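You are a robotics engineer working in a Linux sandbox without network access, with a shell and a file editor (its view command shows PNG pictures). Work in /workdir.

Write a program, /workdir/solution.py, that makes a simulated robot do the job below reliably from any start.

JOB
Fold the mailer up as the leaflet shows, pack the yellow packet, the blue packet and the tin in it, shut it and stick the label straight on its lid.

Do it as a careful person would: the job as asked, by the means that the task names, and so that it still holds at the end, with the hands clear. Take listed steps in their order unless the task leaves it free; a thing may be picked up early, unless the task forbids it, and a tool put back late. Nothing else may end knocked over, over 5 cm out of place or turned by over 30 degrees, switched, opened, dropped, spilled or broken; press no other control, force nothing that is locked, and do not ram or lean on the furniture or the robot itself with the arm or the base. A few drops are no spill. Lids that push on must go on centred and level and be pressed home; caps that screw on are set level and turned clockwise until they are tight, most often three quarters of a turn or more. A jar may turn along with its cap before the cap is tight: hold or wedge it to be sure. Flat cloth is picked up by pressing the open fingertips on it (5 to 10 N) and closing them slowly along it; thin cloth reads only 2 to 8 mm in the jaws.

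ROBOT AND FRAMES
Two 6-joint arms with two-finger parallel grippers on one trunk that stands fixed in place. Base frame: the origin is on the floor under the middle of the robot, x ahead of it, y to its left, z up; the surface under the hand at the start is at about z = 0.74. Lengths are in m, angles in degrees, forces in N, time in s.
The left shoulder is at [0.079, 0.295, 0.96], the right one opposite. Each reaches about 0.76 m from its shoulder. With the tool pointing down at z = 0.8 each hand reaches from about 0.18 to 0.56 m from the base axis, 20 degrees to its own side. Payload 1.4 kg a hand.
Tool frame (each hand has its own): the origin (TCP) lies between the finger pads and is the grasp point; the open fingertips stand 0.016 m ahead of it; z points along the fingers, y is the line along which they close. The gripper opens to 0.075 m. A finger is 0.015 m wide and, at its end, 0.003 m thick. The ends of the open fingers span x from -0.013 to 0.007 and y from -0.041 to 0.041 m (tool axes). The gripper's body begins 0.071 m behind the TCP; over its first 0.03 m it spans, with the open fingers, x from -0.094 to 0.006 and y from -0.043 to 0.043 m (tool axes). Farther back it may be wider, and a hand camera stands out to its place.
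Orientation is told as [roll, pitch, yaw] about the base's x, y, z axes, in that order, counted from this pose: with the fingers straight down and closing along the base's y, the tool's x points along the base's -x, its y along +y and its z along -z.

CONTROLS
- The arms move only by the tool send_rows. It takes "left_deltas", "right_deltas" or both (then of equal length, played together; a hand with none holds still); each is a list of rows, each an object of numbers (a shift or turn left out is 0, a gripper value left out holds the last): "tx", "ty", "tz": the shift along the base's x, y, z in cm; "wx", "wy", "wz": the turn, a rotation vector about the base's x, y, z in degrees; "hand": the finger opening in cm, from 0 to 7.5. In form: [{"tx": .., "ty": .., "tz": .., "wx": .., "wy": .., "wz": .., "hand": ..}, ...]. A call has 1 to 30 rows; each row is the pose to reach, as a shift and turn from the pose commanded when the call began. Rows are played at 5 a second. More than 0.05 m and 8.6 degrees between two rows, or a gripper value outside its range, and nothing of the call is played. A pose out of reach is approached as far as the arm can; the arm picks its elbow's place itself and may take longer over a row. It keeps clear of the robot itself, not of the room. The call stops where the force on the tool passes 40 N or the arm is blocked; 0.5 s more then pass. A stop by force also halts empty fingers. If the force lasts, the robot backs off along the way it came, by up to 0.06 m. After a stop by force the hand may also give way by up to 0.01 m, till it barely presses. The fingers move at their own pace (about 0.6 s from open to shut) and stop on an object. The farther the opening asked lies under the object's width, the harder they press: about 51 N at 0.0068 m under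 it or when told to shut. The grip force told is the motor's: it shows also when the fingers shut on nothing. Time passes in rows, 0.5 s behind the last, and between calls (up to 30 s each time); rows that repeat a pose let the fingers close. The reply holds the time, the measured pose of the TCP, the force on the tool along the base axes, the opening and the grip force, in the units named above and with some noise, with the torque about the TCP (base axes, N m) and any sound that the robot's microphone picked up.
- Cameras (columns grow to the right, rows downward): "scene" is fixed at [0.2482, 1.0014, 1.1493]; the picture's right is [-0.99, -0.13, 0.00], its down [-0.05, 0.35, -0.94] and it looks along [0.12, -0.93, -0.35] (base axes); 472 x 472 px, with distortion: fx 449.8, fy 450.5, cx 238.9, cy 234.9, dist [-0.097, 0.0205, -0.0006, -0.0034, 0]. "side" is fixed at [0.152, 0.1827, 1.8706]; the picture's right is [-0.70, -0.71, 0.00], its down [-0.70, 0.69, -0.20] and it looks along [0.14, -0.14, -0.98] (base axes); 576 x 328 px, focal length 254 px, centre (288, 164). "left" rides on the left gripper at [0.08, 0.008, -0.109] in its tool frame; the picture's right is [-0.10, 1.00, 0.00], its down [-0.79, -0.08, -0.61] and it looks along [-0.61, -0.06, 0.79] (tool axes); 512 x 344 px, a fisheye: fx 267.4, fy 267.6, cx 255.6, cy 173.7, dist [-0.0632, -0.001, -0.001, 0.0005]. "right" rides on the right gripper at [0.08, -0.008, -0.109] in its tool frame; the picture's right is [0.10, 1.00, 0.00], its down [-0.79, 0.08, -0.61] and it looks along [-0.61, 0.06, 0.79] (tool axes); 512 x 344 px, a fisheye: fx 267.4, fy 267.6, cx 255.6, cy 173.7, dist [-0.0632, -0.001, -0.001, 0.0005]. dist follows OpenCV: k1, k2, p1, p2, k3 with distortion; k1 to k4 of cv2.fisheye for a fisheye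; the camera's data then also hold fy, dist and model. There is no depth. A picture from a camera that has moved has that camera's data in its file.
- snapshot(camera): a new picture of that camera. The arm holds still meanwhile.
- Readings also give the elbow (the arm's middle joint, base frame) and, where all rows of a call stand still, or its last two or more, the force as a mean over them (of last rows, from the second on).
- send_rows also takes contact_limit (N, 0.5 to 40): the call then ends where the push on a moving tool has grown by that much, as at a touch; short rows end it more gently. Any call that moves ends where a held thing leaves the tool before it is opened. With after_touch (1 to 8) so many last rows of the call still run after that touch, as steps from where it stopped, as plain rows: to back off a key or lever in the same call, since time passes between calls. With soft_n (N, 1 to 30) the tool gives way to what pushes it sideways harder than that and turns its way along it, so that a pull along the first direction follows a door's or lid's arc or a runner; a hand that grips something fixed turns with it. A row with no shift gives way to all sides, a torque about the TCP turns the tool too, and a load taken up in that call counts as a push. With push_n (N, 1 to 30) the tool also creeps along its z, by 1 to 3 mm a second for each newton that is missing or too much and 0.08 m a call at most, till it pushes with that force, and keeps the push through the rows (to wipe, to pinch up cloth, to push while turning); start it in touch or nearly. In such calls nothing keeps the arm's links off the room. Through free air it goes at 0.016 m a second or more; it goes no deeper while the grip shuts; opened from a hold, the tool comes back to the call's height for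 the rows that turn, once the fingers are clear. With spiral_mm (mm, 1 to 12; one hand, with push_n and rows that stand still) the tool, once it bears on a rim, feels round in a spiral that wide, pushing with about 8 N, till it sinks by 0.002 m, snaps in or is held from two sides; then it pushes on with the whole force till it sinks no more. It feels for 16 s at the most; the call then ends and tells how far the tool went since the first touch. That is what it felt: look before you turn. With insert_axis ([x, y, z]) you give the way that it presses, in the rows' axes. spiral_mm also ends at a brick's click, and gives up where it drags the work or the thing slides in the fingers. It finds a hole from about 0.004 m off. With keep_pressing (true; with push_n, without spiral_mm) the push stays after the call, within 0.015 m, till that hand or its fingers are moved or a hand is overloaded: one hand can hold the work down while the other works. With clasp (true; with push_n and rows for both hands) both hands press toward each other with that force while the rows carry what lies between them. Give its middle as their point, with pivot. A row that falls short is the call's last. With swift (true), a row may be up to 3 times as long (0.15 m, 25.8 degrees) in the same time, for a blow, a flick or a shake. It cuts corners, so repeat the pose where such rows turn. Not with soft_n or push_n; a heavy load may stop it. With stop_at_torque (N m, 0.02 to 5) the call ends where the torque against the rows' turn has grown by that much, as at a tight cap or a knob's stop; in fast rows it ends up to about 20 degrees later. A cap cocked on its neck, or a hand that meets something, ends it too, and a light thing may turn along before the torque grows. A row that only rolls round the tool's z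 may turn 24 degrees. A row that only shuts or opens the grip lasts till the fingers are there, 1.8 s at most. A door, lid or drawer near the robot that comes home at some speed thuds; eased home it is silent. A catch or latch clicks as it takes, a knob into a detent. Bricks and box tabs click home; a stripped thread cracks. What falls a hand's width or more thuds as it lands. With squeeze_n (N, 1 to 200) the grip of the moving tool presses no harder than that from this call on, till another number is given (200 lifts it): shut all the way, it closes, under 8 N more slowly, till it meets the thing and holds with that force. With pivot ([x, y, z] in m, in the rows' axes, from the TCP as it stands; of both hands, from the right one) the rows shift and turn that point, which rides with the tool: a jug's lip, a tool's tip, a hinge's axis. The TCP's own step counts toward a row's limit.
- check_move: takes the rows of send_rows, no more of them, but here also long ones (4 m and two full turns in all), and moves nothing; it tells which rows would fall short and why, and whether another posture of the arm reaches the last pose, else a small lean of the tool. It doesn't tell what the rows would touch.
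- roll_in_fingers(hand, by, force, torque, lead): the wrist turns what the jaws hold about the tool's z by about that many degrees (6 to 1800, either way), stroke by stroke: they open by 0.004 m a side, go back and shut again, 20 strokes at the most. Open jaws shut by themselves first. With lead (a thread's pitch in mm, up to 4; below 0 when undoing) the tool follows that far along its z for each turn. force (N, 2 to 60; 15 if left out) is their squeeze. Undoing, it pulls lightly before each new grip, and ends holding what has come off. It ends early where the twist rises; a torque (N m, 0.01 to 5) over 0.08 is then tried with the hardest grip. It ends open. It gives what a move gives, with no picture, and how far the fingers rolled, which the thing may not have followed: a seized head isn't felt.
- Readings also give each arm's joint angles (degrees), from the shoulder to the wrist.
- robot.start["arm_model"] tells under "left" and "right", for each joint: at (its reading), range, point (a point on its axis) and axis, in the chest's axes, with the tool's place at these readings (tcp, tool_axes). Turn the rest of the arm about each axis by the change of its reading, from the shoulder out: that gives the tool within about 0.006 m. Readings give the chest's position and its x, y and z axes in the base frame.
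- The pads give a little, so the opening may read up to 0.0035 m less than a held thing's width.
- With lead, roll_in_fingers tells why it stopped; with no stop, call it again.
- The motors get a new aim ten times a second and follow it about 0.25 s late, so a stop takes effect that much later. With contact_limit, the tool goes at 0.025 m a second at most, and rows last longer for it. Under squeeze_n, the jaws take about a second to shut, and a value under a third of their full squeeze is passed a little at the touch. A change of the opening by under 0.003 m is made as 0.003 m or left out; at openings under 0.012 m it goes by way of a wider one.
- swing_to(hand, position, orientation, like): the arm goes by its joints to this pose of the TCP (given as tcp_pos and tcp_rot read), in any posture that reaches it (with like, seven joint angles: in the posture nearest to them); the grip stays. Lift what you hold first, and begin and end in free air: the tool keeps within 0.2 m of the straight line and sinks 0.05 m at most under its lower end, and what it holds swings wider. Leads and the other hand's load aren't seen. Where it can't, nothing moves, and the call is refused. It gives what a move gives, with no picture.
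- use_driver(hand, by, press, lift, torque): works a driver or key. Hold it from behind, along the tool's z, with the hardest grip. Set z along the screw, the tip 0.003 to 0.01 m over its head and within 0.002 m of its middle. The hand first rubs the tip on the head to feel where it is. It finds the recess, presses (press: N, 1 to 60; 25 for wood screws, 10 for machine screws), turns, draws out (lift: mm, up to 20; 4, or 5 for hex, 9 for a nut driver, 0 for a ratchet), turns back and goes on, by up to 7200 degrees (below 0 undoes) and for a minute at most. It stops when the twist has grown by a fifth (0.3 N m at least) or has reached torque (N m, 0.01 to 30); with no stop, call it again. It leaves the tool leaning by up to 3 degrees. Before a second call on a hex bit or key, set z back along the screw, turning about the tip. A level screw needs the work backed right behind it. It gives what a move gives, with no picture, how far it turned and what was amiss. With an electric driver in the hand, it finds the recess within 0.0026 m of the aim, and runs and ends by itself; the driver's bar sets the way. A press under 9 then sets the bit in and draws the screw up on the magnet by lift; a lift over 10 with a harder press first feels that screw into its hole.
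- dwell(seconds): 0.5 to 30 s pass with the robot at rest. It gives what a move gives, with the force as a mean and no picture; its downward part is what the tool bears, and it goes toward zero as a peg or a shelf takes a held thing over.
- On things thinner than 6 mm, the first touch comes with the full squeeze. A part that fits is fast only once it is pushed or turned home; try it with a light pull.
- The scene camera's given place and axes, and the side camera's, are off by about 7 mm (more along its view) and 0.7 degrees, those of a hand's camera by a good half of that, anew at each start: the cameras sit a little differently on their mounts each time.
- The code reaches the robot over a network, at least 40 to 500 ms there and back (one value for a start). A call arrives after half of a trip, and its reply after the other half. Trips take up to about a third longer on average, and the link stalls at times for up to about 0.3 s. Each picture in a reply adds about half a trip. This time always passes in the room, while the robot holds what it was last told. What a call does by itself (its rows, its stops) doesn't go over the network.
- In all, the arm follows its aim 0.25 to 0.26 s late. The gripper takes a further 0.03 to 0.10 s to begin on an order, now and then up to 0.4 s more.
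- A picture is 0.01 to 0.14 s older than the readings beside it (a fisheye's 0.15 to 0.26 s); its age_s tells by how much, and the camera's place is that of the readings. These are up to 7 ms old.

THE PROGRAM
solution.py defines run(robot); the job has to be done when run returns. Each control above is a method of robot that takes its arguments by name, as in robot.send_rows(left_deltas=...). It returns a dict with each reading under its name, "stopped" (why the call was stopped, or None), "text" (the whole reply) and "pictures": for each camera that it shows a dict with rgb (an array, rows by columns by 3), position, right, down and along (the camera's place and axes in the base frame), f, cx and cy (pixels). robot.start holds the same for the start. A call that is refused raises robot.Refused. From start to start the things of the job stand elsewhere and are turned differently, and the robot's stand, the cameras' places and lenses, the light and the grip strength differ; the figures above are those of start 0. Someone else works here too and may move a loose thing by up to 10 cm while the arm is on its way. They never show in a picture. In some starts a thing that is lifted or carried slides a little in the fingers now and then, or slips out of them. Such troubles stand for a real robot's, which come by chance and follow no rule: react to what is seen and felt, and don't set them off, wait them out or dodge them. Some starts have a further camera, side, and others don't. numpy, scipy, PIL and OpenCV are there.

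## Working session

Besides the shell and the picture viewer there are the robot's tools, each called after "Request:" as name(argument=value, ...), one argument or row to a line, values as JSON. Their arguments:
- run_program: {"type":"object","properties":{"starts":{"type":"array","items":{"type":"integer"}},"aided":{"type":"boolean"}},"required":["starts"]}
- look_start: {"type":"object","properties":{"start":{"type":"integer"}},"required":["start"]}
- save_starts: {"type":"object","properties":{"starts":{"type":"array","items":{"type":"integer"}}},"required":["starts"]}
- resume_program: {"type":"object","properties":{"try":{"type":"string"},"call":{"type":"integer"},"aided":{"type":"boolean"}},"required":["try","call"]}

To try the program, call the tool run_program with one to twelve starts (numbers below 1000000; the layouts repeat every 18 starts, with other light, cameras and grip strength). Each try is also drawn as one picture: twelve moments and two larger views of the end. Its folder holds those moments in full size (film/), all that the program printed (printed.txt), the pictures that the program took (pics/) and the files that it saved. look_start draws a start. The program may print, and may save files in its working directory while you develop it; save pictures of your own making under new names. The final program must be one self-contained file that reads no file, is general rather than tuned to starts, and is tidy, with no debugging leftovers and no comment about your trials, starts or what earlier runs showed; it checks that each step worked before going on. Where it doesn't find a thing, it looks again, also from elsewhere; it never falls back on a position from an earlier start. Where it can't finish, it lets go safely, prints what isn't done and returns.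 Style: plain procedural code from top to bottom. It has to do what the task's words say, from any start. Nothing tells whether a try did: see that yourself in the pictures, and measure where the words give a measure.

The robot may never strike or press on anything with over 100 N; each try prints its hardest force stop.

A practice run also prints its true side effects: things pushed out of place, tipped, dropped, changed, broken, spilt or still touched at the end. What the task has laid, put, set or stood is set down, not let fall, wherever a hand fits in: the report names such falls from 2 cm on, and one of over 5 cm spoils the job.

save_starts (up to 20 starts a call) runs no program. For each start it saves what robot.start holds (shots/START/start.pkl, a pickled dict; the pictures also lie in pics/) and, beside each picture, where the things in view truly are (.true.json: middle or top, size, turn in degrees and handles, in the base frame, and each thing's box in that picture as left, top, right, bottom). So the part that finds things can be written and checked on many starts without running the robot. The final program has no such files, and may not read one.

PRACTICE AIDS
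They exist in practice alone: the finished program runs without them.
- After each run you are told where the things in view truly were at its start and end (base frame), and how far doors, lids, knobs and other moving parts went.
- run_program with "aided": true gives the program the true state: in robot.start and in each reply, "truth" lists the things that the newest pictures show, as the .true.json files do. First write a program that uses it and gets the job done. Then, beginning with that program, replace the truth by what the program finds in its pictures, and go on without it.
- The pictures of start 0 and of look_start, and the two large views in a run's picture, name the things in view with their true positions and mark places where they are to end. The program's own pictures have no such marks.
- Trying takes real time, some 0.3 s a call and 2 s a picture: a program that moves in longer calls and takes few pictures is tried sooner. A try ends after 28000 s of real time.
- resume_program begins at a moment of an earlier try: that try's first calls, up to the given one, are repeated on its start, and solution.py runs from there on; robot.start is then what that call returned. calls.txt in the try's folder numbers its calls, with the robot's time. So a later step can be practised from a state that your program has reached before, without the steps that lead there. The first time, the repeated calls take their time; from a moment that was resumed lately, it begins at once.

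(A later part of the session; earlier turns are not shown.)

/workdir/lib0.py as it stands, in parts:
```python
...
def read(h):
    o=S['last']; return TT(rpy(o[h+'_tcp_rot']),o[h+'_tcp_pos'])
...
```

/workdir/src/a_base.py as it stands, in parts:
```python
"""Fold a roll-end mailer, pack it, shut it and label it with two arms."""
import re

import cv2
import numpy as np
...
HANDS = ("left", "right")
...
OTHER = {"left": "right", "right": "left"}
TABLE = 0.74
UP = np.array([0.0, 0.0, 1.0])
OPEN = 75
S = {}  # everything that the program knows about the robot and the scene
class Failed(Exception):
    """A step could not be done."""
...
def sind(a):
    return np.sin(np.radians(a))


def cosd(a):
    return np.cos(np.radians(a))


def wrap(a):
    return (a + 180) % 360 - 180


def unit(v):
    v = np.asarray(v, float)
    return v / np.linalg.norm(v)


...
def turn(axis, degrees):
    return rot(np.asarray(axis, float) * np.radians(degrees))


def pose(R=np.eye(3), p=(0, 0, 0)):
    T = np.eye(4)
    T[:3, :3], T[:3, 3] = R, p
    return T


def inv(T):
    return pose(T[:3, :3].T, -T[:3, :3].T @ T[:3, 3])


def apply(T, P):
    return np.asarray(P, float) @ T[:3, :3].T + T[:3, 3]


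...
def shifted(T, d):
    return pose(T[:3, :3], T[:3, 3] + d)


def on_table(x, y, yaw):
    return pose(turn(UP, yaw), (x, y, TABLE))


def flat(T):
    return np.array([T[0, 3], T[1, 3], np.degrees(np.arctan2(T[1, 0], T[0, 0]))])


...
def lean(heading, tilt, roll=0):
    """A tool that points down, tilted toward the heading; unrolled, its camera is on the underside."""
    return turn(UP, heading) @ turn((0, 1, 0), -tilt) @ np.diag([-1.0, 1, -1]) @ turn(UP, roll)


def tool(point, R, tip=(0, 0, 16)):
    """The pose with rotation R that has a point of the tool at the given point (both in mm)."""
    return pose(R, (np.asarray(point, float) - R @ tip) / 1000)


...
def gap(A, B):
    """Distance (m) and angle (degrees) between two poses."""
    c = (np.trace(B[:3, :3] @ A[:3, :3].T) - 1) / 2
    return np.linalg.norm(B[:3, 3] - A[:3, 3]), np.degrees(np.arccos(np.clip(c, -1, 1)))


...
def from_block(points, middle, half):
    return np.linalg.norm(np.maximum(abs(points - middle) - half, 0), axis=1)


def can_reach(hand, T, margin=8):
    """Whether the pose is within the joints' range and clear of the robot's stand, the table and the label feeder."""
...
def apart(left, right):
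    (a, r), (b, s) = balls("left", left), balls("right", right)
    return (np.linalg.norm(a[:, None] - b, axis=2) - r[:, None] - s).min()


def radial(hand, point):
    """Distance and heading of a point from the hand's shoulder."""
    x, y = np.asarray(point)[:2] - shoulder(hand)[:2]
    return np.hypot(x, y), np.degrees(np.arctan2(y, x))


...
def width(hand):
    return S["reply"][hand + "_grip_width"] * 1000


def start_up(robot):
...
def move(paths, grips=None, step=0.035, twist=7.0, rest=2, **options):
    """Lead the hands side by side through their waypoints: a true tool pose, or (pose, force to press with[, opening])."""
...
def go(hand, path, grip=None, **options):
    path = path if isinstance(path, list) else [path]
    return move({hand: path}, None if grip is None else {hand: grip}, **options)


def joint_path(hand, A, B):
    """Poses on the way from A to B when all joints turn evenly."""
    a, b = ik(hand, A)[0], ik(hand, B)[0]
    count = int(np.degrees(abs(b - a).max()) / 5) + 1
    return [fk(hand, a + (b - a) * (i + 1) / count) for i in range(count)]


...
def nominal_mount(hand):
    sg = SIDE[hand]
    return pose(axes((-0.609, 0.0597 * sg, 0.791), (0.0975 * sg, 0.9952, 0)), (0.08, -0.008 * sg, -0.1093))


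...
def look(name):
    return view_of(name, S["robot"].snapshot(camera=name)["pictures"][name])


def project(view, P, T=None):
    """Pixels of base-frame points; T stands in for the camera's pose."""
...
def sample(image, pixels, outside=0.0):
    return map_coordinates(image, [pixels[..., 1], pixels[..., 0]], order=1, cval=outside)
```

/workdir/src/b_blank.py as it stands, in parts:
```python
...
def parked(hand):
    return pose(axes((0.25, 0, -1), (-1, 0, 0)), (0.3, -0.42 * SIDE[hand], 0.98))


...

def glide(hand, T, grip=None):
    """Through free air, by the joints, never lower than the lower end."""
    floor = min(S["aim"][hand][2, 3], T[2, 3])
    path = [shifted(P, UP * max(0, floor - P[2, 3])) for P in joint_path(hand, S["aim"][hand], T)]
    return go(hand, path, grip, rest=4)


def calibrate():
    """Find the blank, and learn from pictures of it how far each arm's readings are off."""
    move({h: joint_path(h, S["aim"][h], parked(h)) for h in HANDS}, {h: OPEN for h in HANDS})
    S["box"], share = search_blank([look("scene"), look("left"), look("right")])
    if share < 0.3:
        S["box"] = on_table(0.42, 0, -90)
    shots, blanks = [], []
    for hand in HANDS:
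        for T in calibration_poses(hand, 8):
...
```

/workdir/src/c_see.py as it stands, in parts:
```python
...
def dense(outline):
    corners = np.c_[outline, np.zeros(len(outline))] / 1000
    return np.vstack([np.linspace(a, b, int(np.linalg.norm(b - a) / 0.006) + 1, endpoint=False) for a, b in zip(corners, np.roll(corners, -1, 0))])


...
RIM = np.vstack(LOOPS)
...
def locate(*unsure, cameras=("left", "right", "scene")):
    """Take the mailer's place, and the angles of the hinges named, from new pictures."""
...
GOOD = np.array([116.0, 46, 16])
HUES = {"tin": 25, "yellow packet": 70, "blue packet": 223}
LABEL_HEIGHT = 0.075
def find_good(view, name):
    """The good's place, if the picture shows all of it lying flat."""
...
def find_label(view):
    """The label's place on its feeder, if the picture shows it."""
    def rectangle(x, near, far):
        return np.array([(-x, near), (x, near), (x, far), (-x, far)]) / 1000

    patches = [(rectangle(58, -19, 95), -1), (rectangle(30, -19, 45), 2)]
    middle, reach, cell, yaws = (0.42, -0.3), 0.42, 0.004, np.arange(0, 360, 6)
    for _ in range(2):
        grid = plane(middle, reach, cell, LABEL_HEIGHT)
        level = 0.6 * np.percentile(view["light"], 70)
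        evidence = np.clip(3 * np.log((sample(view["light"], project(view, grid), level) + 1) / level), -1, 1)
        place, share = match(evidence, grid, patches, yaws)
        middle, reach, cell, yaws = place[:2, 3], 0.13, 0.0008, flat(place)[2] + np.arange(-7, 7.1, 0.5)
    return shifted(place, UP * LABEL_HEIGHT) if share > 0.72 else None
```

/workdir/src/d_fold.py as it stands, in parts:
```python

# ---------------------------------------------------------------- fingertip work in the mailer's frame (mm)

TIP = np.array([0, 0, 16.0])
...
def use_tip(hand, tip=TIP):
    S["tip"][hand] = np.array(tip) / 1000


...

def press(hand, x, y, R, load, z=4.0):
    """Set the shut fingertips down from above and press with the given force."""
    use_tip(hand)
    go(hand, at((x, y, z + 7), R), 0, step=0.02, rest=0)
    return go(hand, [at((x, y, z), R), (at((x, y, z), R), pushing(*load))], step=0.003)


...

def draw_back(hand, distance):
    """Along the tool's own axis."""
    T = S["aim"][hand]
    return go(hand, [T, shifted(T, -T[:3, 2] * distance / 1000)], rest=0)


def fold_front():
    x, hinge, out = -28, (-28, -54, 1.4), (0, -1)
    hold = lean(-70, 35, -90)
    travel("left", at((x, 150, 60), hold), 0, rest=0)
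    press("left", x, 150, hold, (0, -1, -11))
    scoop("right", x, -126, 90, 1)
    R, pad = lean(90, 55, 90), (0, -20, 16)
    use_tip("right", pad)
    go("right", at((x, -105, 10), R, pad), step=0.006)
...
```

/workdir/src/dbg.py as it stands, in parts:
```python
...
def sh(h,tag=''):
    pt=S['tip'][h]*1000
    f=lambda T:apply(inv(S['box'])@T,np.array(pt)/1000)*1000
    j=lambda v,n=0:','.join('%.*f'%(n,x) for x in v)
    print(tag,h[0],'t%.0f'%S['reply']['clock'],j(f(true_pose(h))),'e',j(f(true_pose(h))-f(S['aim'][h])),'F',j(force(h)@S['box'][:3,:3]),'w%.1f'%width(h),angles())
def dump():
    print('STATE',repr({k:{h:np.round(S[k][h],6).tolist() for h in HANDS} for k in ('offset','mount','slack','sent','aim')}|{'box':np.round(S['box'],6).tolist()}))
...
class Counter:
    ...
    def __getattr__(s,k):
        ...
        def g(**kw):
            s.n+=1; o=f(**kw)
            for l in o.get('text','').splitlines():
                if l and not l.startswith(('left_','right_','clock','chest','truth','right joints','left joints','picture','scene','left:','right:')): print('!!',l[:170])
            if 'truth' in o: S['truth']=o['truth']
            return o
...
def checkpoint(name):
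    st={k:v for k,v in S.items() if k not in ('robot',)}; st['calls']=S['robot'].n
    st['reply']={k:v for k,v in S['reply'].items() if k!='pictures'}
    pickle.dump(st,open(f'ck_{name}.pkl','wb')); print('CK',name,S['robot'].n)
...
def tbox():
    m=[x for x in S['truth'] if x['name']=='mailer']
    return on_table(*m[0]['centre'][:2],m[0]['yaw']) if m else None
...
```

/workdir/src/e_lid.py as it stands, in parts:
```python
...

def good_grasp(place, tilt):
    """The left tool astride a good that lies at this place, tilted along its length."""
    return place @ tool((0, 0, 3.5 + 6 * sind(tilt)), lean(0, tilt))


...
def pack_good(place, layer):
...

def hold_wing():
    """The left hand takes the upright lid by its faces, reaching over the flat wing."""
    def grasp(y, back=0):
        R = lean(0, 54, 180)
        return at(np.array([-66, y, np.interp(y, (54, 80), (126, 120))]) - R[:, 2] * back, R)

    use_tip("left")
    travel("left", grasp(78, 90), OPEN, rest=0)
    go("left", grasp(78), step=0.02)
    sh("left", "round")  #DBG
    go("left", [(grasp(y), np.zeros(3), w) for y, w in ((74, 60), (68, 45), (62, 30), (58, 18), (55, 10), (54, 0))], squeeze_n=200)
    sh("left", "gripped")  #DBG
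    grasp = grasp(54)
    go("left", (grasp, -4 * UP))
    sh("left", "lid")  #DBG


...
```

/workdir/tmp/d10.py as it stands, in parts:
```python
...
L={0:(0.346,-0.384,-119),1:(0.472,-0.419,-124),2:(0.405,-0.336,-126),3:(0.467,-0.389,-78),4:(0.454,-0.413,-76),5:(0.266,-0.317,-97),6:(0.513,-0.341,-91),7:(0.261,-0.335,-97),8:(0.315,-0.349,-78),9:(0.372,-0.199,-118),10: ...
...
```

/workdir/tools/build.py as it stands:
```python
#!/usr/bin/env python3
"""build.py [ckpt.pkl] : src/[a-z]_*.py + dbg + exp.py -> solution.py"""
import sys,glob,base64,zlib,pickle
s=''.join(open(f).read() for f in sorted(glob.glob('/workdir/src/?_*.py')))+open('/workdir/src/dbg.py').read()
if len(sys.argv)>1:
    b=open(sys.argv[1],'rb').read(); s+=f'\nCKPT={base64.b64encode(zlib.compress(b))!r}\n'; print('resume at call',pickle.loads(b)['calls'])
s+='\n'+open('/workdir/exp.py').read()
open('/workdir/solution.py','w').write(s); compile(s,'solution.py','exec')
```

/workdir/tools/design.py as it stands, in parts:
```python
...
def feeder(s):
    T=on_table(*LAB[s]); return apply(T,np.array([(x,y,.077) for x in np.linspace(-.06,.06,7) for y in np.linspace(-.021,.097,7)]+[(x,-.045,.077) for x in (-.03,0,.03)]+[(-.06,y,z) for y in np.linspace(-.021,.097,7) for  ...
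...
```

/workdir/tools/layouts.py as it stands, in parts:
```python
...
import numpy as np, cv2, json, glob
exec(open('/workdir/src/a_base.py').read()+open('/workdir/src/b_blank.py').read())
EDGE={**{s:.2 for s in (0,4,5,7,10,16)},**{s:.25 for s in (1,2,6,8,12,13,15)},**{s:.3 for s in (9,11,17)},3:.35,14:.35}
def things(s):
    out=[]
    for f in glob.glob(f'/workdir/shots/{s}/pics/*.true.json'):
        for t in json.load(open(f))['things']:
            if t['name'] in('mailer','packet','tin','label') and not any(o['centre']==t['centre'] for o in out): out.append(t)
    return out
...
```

View /workdir/tmp/a.png

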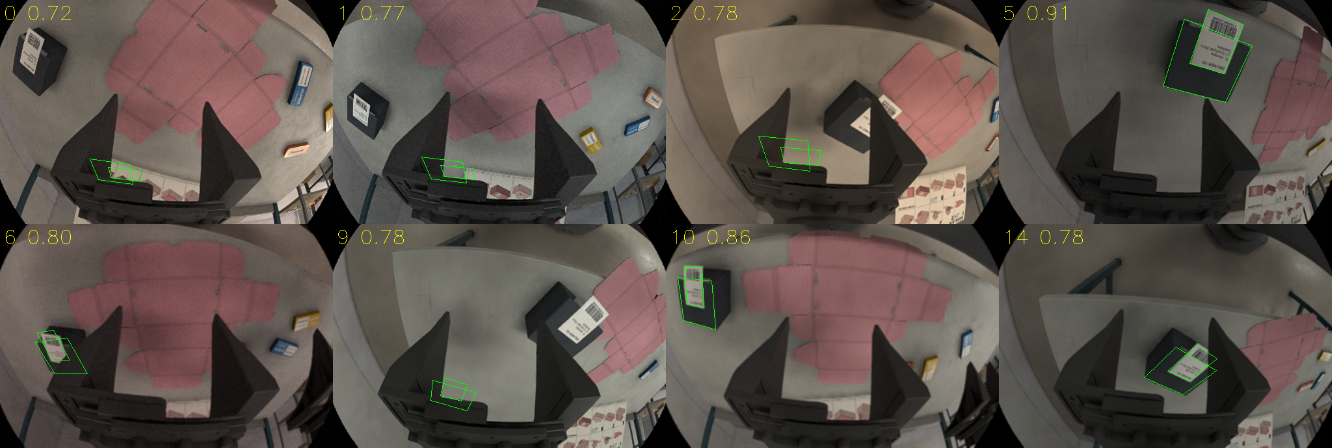

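```bash
cd /workdir; python3 - <<'EOF'
p='/workdir/src/c_see.py'; s=open(p).read()
s=s.replace('''        evidence = np.clip(3 * np.log((sample(view["light"], project(view, grid), level) + 1) / level), -1, 1)
''','''        above_fingers = view["light"][:int(view["cy"])]
        evidence = np.clip(3 * np.log((sample(above_fingers, project(view, grid), level) + 1) / level), -1, 1)
''').replace("share > 0.72","share > 0.75")
open(p,'w').write(s)
p='/workdir/src/e_lid.py'; s=open(p).read()
a=s.index('def good_grasp'); b=s.index('def hold_wing')
s=s[:a]+'''def pack_good(name, layer):
    def held(x, z):
        return good_grasp(S["box"] @ pose(p=np.array([x, 0, z]) / 1000), tilt)

    floor = 3 + layer * GOOD[2]
    for _ in range(3):
        tilt = pick_good(name)
        glide("left", held(-270, 35))
        if holds_good():
            go("left", [held(-175, 35), held(-175, 92), held(0, 92)], rest=1)
        if holds_good():
            set_down(held(0, floor))
            go("left", [held(0, 92), held(-130, 92), held(-270, 70)], rest=0)
            sh("left", "packed")  #DBG
            return
    raise Failed(f"the {name} slipped out again and again")


'''+s[b:]
open(p,'w').write(s)
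p='/workdir/src/d_fold.py'; s=open(p).read()
a=s.index('# ---------------------------------------------------------------- fingertip'); b=s.index('def press(')
head=s[a:b]
s=s[:a]+'# ---------------------------------------------------------------- folding the walls\n\n'+s[b:]
open(p,'w').write(s)
open('/workdir/src/c_table.py','w').write('\n\n'+head+'''def backed(T, distance):
    return shifted(T, -T[:3, 2] * distance / 1000)


def draw_back(hand, distance):
    """Along the tool's own axis."""
    return go(hand, [S["aim"][hand], backed(S["aim"][hand], distance)], rest=0)


def overlook(hand, point, far):
    """A picture of a point from as nearly above as the hand's camera gets."""
    for tilt in range(-12, 60, 4):
        R = lean(radial(hand, point)[1], tilt)
        T = pose(R, point - R @ (nominal_mount(hand)[:3, 3] + far * unit((-0.33, 0, 1))))
        if can_reach(hand, T, 12):
            glide(hand, T, OPEN)
            break
    return look(hand)


# ---------------------------------------------------------------- handling the goods

GOOD_RIM = dense(np.array([(1, 1), (-1, 1), (-1, -1), (1, -1)]) * GOOD[:2] / 2)


def search_goods(names):
    missing = set(names)
    near = [S["goods"][name][:2, 3] for name in names if name in S["goods"]]
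    for x, y in near + [(0.45, 0.33), (0.6, 0.35), (0.45, 0.48), (0.32, 0.35), (0.52, 0.2), (0.68, 0.28), (0.62, 0.48), (0.38, 0.18)]:
        view = overlook("left", np.array([x, y, TABLE]), 0.32)
        for name in HUES:
            place = find_good(view, name)
            if place is not None and (name in missing or name in S["goods"]):
                S["goods"][name] = place
                missing.discard(name)
                dbg_place(name, place)  #DBG
        if not missing:
            return
    raise Failed("not found: " + ", ".join(sorted(missing)))


def search_label():
    near = [S["feeder"][:2, 3]] if S["feeder"][2, 3] else []
    for x, y in near + [(0.42, -0.33), (0.3, -0.33), (0.53, -0.33), (0.42, -0.2), (0.42, -0.46), (0.6, -0.42), (0.56, -0.2)]:
        place = find_label(overlook("right", np.array([x, y, TABLE + LABEL_HEIGHT]), 0.28))
        if place is not None:
            S["feeder"] = place
            dbg_place("label", place)  #DBG
            return
    raise Failed("the label was not found")


def good_grasp(place, tilt):
    """The left tool astride a good that lies at this place, tilted along its length."""
    return place @ tool((0, 0, 3.5 + 6 * sind(tilt)), lean(0, tilt))


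def can_grasp(place, tilt):
    grasp = good_grasp(place, tilt)
    return all(can_reach("left", T, 10) for T in (grasp, shifted(grasp, UP * 0.04), backed(grasp, 100)))


def way_to_grasp(place, steepest):
    """The least tilt at which a good can be taken, with its place turned to suit; None if there is none."""
    ways = ((tilt, place @ pose(turn(UP, flip))) for tilt in range(18, steepest + 1, 4) for flip in (0, 180))
    return next((way for way in ways if can_grasp(way[1], way[0])), None)


def hook_good(place):
    """Draw a good that lies too far off nearer, by one end, with the shut fingers."""
    ends = apply(place, [(0.035, 0, 0), (-0.035, 0, 0)])
    end = min(ends, key=lambda point: radial("left", point)[0])
    heading = radial("left", end)[1]
    out = np.array([cosd(heading), sind(heading), 0])
    behind = min(0.023 / max(abs(out @ place[:3, 1]), 0.01), 0.035) + 0.012
    R = lean(heading, 50, -90)
    hook = tool((end + out * behind + UP * 0.011) * 1000, R)
    if not can_reach("left", hook, 3):
        raise Failed("a thing to be packed lies out of reach")
    use_tip("left")
    glide("left", shifted(hook, UP * 0.03 - out * 0.03), 0)
    go("left", shifted(hook, UP * 0.012), step=0.015, rest=0)
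    go("left", [hook, (hook, -2.5 * UP)], step=0.003)
    drawn = shifted(hook, -out * 0.085)
    go("left", [(drawn, -2.5 * UP), drawn, shifted(drawn, UP * 0.04)], step=0.008)


def holds_good():
    return abs(width("left") - 45) < 5


def pick_good(name):
    """Take a good up from the table. Gives the tool's tilt."""
    use_tip("left")
    for _ in range(8):
        way = way_to_grasp(S["goods"][name], 38)
        if way is None:
            hook_good(S["goods"][name])
            search_goods([name])
            continue
        tilt, place = way
        glide("left", backed(good_grasp(place, tilt), 100), 66)
        seen_at = find_good(look("left"), name)
        if seen_at is None:
            search_goods([name])
            continue
        dbg_place(name, seen_at)  #DBG
        S["goods"][name] = min(seen_at, seen_at @ pose(turn(UP, 180)), key=lambda T: gap(T, place)[1])
        if gap(S["goods"][name], place)[0] > 0.012 or gap(S["goods"][name], place)[1] > 8:
            continue
        grasp = good_grasp(S["goods"][name], tilt)
        go("left", shifted(grasp, UP * 0.03), rest=0)
        go("left", grasp, step=0.006)
        go("left", grasp, 0, squeeze_n=25)
        sh("left", "picked")  #DBG
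        if holds_good():
            go("left", shifted(grasp, UP * 0.035), step=0.012)
        if holds_good():
            return tilt
        go("left", [(S["aim"]["left"], np.zeros(3), 66), backed(grasp, 100)])
        search_goods([name])
    raise Failed(f"the {name} could not be picked up")


def set_down(T):
    go("left", shifted(T, UP * 0.01), step=0.015, rest=0)
    go("left", [T, (T, -3 * UP)], step=0.003)
    sh("left", "set")  #DBG
    go("left", T, 54)


def out_of_the_way(place):
    return np.linalg.norm(apply(place, GOOD_RIM)[:, :2] - S["work"], axis=1).min() > 0.295


def parking_place(name, tilt):
    """A free place beside the working area from which the good is easy to take again."""
    others = np.vstack([apply(T, GOOD_RIM) for other, T in S["goods"].items() if other != name])
    places = [on_table(x, y, yaw) for x in np.arange(S["edge"] + 0.04, 0.6, 0.02) for y in np.arange(0.54, 0.2, -0.02) for yaw in range(-45, 106, 15)]
    for place in sorted(places, key=lambda T: np.linalg.norm(T[:2, 3] - (0.36, 0.56)) + 0.0003 * abs(flat(T)[2] - 70)):
        if out_of_the_way(place) and from_block(apply(inv(place), others), 0, (0.07, 0.05, 1)).min() > 0 and can_grasp(place, tilt) and way_to_grasp(place, 26):
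            return place
    raise Failed(f"no room to put the {name} aside")


def clear_goods():
    """Put aside what lies where the blank will be turned, and bring nearer what is hard to reach."""
    for _ in range(7):
        names = [name for name, place in S["goods"].items() if not (out_of_the_way(place) and way_to_grasp(place, 26))]
        if not names:
            return glide("left", parked("left"), OPEN)
        name = min(names, key=lambda name: np.linalg.norm(S["goods"][name][:2, 3] - (0.36, 0.56)))
        tilt = pick_good(name)
        place = parking_place(name, tilt)
        above = shifted(good_grasp(place, tilt), UP * 0.035)
        glide("left", above)
        if holds_good():
            set_down(good_grasp(place, tilt))
            go("left", above, rest=0)
            S["goods"][name] = place
        search_goods([name])
    raise Failed("the goods could not be put aside")


# ---------------------------------------------------------------- turning the flat blank

# The outline's inside corners: where a fingertip comes to rest in each, the way it pushes there, and how far off that way it may.
NOOKS = [(143, 61, 225, 50), (143, -61, 135, 50), (104, 131, 194, 65), (82, 231, 215, 42)]
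NOOKS += [(-x, y, 180 - way, slack) for x, y, way, slack in NOOKS] + [(0, -122, 90, 50)]
MIDDLE = pose(p=(0, 0.045, 0))


def peg(hand, box, nook, out=0, z=0):
    """The shut fingertips standing in a nook of the blank, or so many mm out of it."""
    x, y, way, _ = nook
    point = apply(box, np.array([x - out * cosd(way), y - out * sind(way), z]) / 1000)
    far, heading = radial(hand, point)
    return tool(point * 1000, lean(heading, np.interp(far, (0.4, 0.6), (4, 40)), 0 if hand == "left" and far < 0.55 else -90))


def plan_stroke(goal):
    """Two nooks that cage the blank, and the places through which they can lead it: first to the goal's middle, then round."""
    start, end = flat(S["box"] @ MIDDLE), flat(goal @ MIDDLE)
    end[2] = start[2] + wrap(end[2] - start[2])
    turning = np.r_[end[:2], start[2]]
    way = [*np.linspace(start, turning, int(np.linalg.norm(turning - start) / 0.015) + 1, endpoint=False), *np.linspace(turning, end, int(abs(end - start)[2] / 5) + 2)]
    way = [on_table(*place) @ inv(MIDDLE) for place in way]

    def fits(box, nooks, out=0, z=0):
        pegs = [peg(hand, box, nook, out, z) for hand, nook in zip(HANDS, nooks)]
        return apart(*pegs) > 0.045 and all(can_reach(hand, T) and apply(T, TIP / 1000)[0] > S["edge"] + 0.01 for hand, T in zip(HANDS, pegs))

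    best = (None, [])
    for nooks in permutations(NOOKS, 2):
        across = np.degrees(np.arctan2(nooks[1][1] - nooks[0][1], nooks[1][0] - nooks[0][0]))
        if all(abs(wrap(across + flip - nook[2])) <= nook[3] for flip, nook in zip((0, 180), nooks)) and fits(way[0], nooks, 22) and fits(way[0], nooks, 22, 70):
            count = next((i for i, box in enumerate(way) if not fits(box, nooks)), len(way))
            best = max(best, (nooks, way[:count]), key=lambda plan: len(plan[1]))
    if len(best[1]) < 2:
        raise Failed("the blank cannot be turned from where it lies")
    return best


def turn_blank():
    """Bring the blank to the working area, with its lid to the left."""
    goal = on_table(*S["work"], 5) @ inv(MIDDLE)
    for _ in range(10):
        if gap(S["box"], goal)[0] < 0.018 and gap(S["box"], goal)[1] < 5:
            return
        nooks, way = plan_stroke(goal)
        nooks = dict(zip(HANDS, nooks))
        print("#DBG stroke", np.round(flat(way[0]), 3), np.round(flat(way[-1]), 3), nooks)

        def pegs(box, out, z, inward=0, down=0):
            toward = {h: box[:3, :3] @ unit(np.r_[np.subtract(nooks[OTHER[h]], nooks[h])[:2], 0]) for h in HANDS}
            return {h: [(peg(h, box, nooks[h], out, z), inward * toward[h] - down * UP)] for h in HANDS}

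        for hand in HANDS:
            use_tip(hand)
        move({h: glide_path(h, peg(h, S["box"], nooks[h], 22, 70)) for h in HANDS}, dict.fromkeys(HANDS, 0), rest=4)
        locate()
        if gap(S["box"], way[0])[0] > 0.012 or gap(S["box"], way[0])[1] > 5:
            continue
        move(pegs(S["box"], 22, 8), step=0.02, rest=0)
        move(pegs(S["box"], 22, 0, 0, 1.5), step=0.003)
        move(pegs(S["box"], 0, 0, 2, 1.5), step=0.005)
        sh("left", "caged")  #DBG
        sh("right", "caged")  #DBG
        move({h: [pegs(box, 0, 0, 2, 1.5)[h][0] for box in way[1:]] for h in HANDS}, step=0.012)
        sh("left", "led")  #DBG
        sh("right", "led")  #DBG
        S["box"] = way[-1]
        move(pegs(S["box"], 8, 0), step=0.005, rest=0)
        move(pegs(S["box"], 8, 100), rest=4)
        locate()
    raise Failed("the blank could not be turned")


def set_out():
    """Find everything, and choose a working area that is on the table and clear of the leaflet and the feeder."""
    search_label()
    glide("right", parked("right"))
    search_goods(HUES)
    farthest = np.clip(apply(S["box"], RIM)[:, 0].max(), 0.635, 0.7)
    S["edge"] = min(S["box"][0, 3] - 0.085, 0.35)
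    S["work"] = np.array([farthest - 0.26, np.clip(S["feeder"][1, 3] + 0.35, 0.1, 0.14)])
''')
s=open(p).read()
a=s.index('def draw_back'); b=s.index('def fold_front')
s=s[:a]+s[b:]; open(p,'w').write(s)
p='/workdir/src/b_blank.py'; s=open(p).read()
a=s.index('def glide('); b=s.index('def calibrate(')
s=s[:a]+'''def glide_path(hand, T):
    """Through free air, by the joints, never lower than the lower end."""
    floor = min(S["aim"][hand][2, 3], T[2, 3])
    return [shifted(P, UP * max(0, floor - P[2, 3])) for P in joint_path(hand, S["aim"][hand], T)]


def glide(hand, T, grip=None):
    return go(hand, glide_path(hand, T), grip, rest=4)


'''+s[b:]; open(p,'w').write(s)
p='/workdir/src/a_base.py'; s=open(p).read()
s=s.replace("import re\n","import re\nfrom itertools import permutations\n"); open(p,'w').write(s)
EOF
cat > tmp/p1.py <<'EOF'
import sys; sys.path.insert(0,'/workdir/tools'); sys.path.insert(0,'/workdir/tmp')
from design import *
import design as D,time
from layouts import things,EDGE
from d10 import L
np.set_printoptions(precision=3,suppress=True)
rng=np.random.default_rng(0)
for s in range(18):
    T=things(s); m=[t for t in T if t['name']=='mailer'][0]; t0=time.time()
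    S['box']=on_table(*m['centre'][:2],m['yaw']); S['feeder']=shifted(on_table(*L[s]),UP*.075)
    S['goods']={str(i):on_table(*t['centre'][:2],t['yaw']) for i,t in enumerate(t for t in T if t['name'] in('packet','tin'))}
    farthest = np.clip(apply(S["box"], RIM)[:, 0].max(), 0.635, 0.7); S["edge"] = min(S["box"][0, 3] - 0.085, 0.35)
    S["work"] = np.array([farthest - 0.26, np.clip(S["feeder"][1, 3] + 0.35, 0.1, 0.14)])
    line=f"{s} work {S['work']} "
    try:
      for _ in range(7):
        names = [name for name, place in S["goods"].items() if not (out_of_the_way(place) and way_to_grasp(place, 26))]
        if not names: break
        name = min(names, key=lambda name: np.linalg.norm(S["goods"][name][:2, 3] - (0.36, 0.56)))
        way=way_to_grasp(S['goods'][name],38)
        if way is None:
            line+=' HOOK'; p=S['goods'][name]; h=radial('left',p[:3,3])[1]; S['goods'][name]=on_table(p[0,3]-.05*cosd(h),p[1,3]-.05*sind(h),h+30); continue
        S['goods'][name]=parking_place(name,way[0]); line+=' t%d>%.2f,%.2f,%.0f'%(way[0],*flat(S['goods'][name]))
      goal = on_table(*S["work"], 5) @ inv(MIDDLE); line+=' |'; near=9
      for _ in range(8):
        if gap(S["box"], goal)[0] < 0.018 and gap(S["box"], goal)[1] < 5: break
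        nooks,way=plan_stroke(goal); S['box']=way[-1]; line+=' %d:%.0f'%(len(way),flat(way[-1])[2])
        near=min(near,min(from_block(apply(inv(S['feeder'])@b,RIM),(0,.038,0),(.06,.059,1)).min() for b in way))
      line+=' feeder %.0f'%(near*1000)
    except Failed as e: line+=' FAILED '+str(e)
    print(line,'%.1fs'%(time.time()-t0))
EOF
python3 tmp/p1.py
```

```text
0 work [0.375 0.1  ]  t18>0.32,0.54,60 HOOK HOOK HOOK HOOK HOOK HOOK | 17:5 feeder 112 0.2s
1 work [0.375 0.1  ]  t18>0.38,0.54,75 t18>0.46,0.54,75 t18>0.38,0.42,0 | 27:50 11:5 feeder 132 0.3s
2 work [0.44 0.1 ]  t18>0.39,0.54,75 t18>0.47,0.54,75 t18>0.39,0.42,15 | 37:30 7:5 feeder 3 0.4s
3 work [0.44 0.1 ]  t18>0.39,0.54,75 HOOK t18>0.47,0.54,75 HOOK t34>0.39,0.42,15 | 18:-53 12:-5 4:5 feeder 56 0.3s
4 work [0.4 0.1]  t18>0.35,0.54,75 t30>0.43,0.54,75 t18>0.51,0.54,75 | 31:5 feeder 36 0.3s
5 work [0.383 0.1  ]  t18>0.35,0.54,75 t18>0.35,0.42,0 | 6:5 feeder 123 0.1s
6 work [0.44 0.1 ]  t18>0.36,0.54,75 t18>0.44,0.54,75 t18>0.36,0.42,15 | 30:5 feeder 0 0.3s
7 work [0.375 0.1  ]  t18>0.38,0.54,45 t18>0.46,0.50,60 | 18:-48 12:0 feeder 127 0.3s
8 work [0.44 0.1 ]  t18>0.38,0.54,75 HOOK t22>0.46,0.54,75 t26>0.38,0.42,15 | 20:0 feeder 98 0.2s
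9 work [0.405 0.14 ]  t18>0.39,0.54,75 t18>0.55,0.48,30 | 19:79 17:5 feeder 17 0.2s
10 work [0.375 0.1  ]  t18>0.35,0.54,75 t18>0.27,0.54,75 | 20:-15 6:5 feeder 28 0.3s
11 work [0.435 0.1  ]  t18>0.39,0.54,75 HOOK t30>0.47,0.54,75 HOOK t34>0.39,0.42,15 | 21:5 feeder 19 0.3s
12 work [0.375 0.1  ]  t18>0.39,0.54,75 | 15:50 11:5 feeder 151 0.2s
13 work [0.44 0.1 ]  t18>0.51,0.54,105 t34>0.57,0.44,45 | 14:-4 4:5 feeder 113 0.2s
14 work [0.44 0.1 ]  t18>0.39,0.54,75 t22>0.47,0.54,75 HOOK t18>0.39,0.42,15 | 25:-4 4:5 feeder 16 0.3s
15 work [0.44 0.1 ]  t18>0.39,0.54,75 t18>0.47,0.54,75 t18>0.39,0.42,15 | 27:-53 12:-5 4:5 feeder 31 0.4s
16 work [0.375 0.116]  t18>0.32,0.54,75 t18>0.50,0.54,75 | 15:0 feeder 39 0.2s
17 work [0.433 0.1  ]  HOOK t22>0.47,0.42,-15 | 19:5 feeder 75 0.2s
```

```bash
cd /workdir; python3 - <<'EOF'
p='/workdir/src/c_table.py'; s=open(p).read()
s=s.replace('''def way_to_grasp(place, steepest):
    """The least tilt at which a good can be taken, with its place turned to suit; None if there is none."""
    ways = ((tilt, place @ pose(turn(UP, flip))) for tilt in range(18, steepest + 1, 4) for flip in (0, 180))''','''def way_to_grasp(place, tilts=(18, 22, 26)):
    """The first tilt at which a good can be taken, with its place turned to suit; None if there is none."""
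    ways = ((tilt, place @ pose(turn(UP, flip))) for tilt in tilts for flip in (0, 180))''')
s=s.replace('way_to_grasp(S["goods"][name], 38)','way_to_grasp(S["goods"][name], (18, 22, 26, 10, 30, 34, 38, 2, -8))').replace('way_to_grasp(place, 26)','way_to_grasp(place)')
s=s.replace('axis=1).min() > 0.295','axis=1).min() > 0.32').replace("np.linalg.norm(T[:2, 3] - (0.36, 0.56))","np.linalg.norm(T[:2, 3] - (0.3, 0.6))")
open(p,'w').write(s)
p='/workdir/tmp/p1.py'; s=open(p).read()
s=s.replace('way_to_grasp(place, 26)','way_to_grasp(place)').replace("[name],38)","[name],(18, 22, 26, 10, 30, 34, 38, 2, -8))")
open(p,'w').write(s)
EOF
cat >> src/dbg.py <<'EOF'
def tnames(): return {x['name']:x for x in S.get('truth') or []}
def dbg_place(name,place):
    c=[x for x in S.get('truth') or [] if x['name']==name.split()[-1]]
    if not c: print('see',name,np.round(flat(place),3)); return
    t=min(c,key=lambda x:np.hypot(*(place[:2,3]-x['centre'][:2]))); T=S.get('tcorr',np.eye(4))@on_table(*t['centre'][:2],t['yaw']); d=flat(inv(T)@place)
    print('see',name,np.round(flat(place),3),'err %.0f,%.0f,%.1f'%(d[0]*1000,d[1]*1000,wrap(2*d[2])/2))
TN={'front':'front wall','back':'back wall','tuck':'tuck flap','lid':'lid'}|{f'{h} {a}':f'{h} {b}' for h in HANDS for a,b in (('front ear','front ear'),('back ear','back ear'),('wing','lid wing'),('outer','outer wall'),('top','wall top'),('inner','inner wall'))}
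def seen(views,unsure,state,doubt,share):
    import time
    tr={}
    for t in S.get('truths',[])[-len(views):]: tr.update({x['name']:x for x in t})
    S['nloc']=S.get('nloc',0)+1; m=tr.get('mailer') or tr.get('mailer inside'); e=''
    if m:
        d=flat(inv(S.get('tcorr',np.eye(4))@on_table(*m['centre'][:2],m['yaw']))@on_table(*state[:3])); e='err %.1f,%.1f,%.1f t%s'%(d[0]*1000,d[1]*1000,d[2],m.get('tilt'))
    mv=flat(inv(S['box'])@on_table(*state[:3]))
    print('LOC',S['nloc'],'t%.0f'%S['reply']['clock'],'share %.2f doubt %.1f moved %.0f,%.0f,%.0f'%(share,doubt[:2].max()*1000,mv[0]*1000,mv[1]*1000,mv[2]),e,' '.join('%s %.0f(%.0f)/%.0f'%(n,state[3+HINGES.index(n)],doubt[3+HINGES.index(n)],tr.get('mailer '+TN[n],{}).get('now',np.nan)) for n in unsure))
    pickle.dump(dict(views=[{k:v for k,v in w.items() if k not in('light','tint','pink','evidence')} for w in views],white=S['white'],box=S['box'],angles=dict(S['angles']),unsure=unsure,truth=tr,tcorr=S.get('tcorr'),state=state),open('loc%02d.pkl'%S['nloc'],'wb'))
    return state,doubt,share
EOF
sed -i "s/            if 'truth' in o: S\['truth'\]=o\['truth'\]/            if 'truth' in o: S['truth']=o['truth']; S['truths']=S.get('truths',[])[-3:]+[o['truth']]/; s/'right joints','left joints',/'right joints','left joints','taken',/" src/dbg.py
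python3 tmp/p1.py | cut -c1-150
cat > exp.py <<'EOF'
def run(robot):
    start_up(Counter(robot)); S['truth']=robot.start.get('truth'); t0=tbox()
    calibrate(); S['tcorr']=S['box']@inv(t0); print('tcorr',flat(inv(t0)@S['box']),'t',S['reply']['clock']); checkpoint('cal')
    set_out(); print('work',S['work'],S['edge'])
    clear_goods(); checkpoint('clear')
    turn_blank(); checkpoint('turned')
EOF
sed -i 's/print("#DBG cal", hand.*/pass/' src/b_blank.py; python3 tools/build.py
```

```text
0 work [0.375 0.1  ]  t18>0.32,0.54,75 t18>0.41,0.54,75 t10>0.49,0.54,75 | 17:5 feeder 112 0.4s
1 work [0.375 0.1  ]  t18>0.38,0.54,75 t18>0.46,0.54,75 t18>0.54,0.54,75 | 27:50 11:5 feeder 132 0.3s
2 work [0.44 0.1 ]  t18>0.39,0.54,75 t18>0.47,0.54,75 t18>0.53,0.48,75 | 37:30 7:5 feeder 3 0.4s
3 work [0.44 0.1 ]  t18>0.39,0.54,75 HOOK t18>0.47,0.54,75 HOOK t34>0.55,0.54,75 | 18:-53 12:-5 4:5 feeder 56 0.4s
4 work [0.4 0.1]  t18>0.31,0.54,75 t30>0.39,0.54,75 t18>0.47,0.54,75 | 31:5 feeder 36 0.3s
5 work [0.383 0.1  ]  t18>0.35,0.54,75 t18>0.59,0.42,45 | 6:5 feeder 123 0.2s
6 work [0.44 0.1 ]  t18>0.36,0.54,75 t18>0.44,0.54,75 t18>0.52,0.54,75 | 30:5 feeder 0 0.3s
7 work [0.375 0.1  ]  t18>0.38,0.54,45 t18>0.27,0.48,105 t18>0.46,0.50,60 | 18:-48 12:0 feeder 127 0.4s
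8 work [0.44 0.1 ]  t18>0.38,0.54,75 HOOK t22>0.46,0.54,75 t26>0.54,0.54,75 | 20:0 feeder 98 0.3s
9 work [0.405 0.14 ]  t18>0.39,0.54,75 t18>0.57,0.46,-45 | 19:79 17:5 feeder 17 0.6s
10 work [0.375 0.1  ]  t18>0.29,0.54,75 t18>0.37,0.54,75 t18>0.45,0.54,75 | 20:-15 6:5 feeder 28 0.7s
11 work [0.435 0.1  ]  t18>0.39,0.54,75 HOOK t30>0.47,0.54,75 HOOK t34>0.55,0.54,75 | 21:5 feeder 19 0.3s
12 work [0.375 0.1  ]  t18>0.39,0.54,75 t22>0.47,0.54,75 | 15:50 11:5 feeder 151 0.2s
13 work [0.44 0.1 ]  t18>0.39,0.54,75 t18>0.47,0.54,75 t34>0.55,0.54,75 | 14:-4 4:5 feeder 113 0.3s
14 work [0.44 0.1 ]  t18>0.39,0.54,75 t22>0.47,0.54,75 HOOK t18>0.53,0.48,75 | 25:-4 4:5 feeder 16 0.3s
15 work [0.44 0.1 ]  t18>0.39,0.54,75 t18>0.47,0.54,75 t18>0.53,0.48,75 | 27:-53 12:-5 4:5 feeder 31 0.4s
16 work [0.375 0.116]  t18>0.30,0.54,15 t18>0.42,0.54,75 t18>0.50,0.54,75 | 15:0 feeder 39 0.3s
17 work [0.433 0.1  ]  HOOK t22>0.57,0.50,60 | 19:5 feeder 75 0.2s
```

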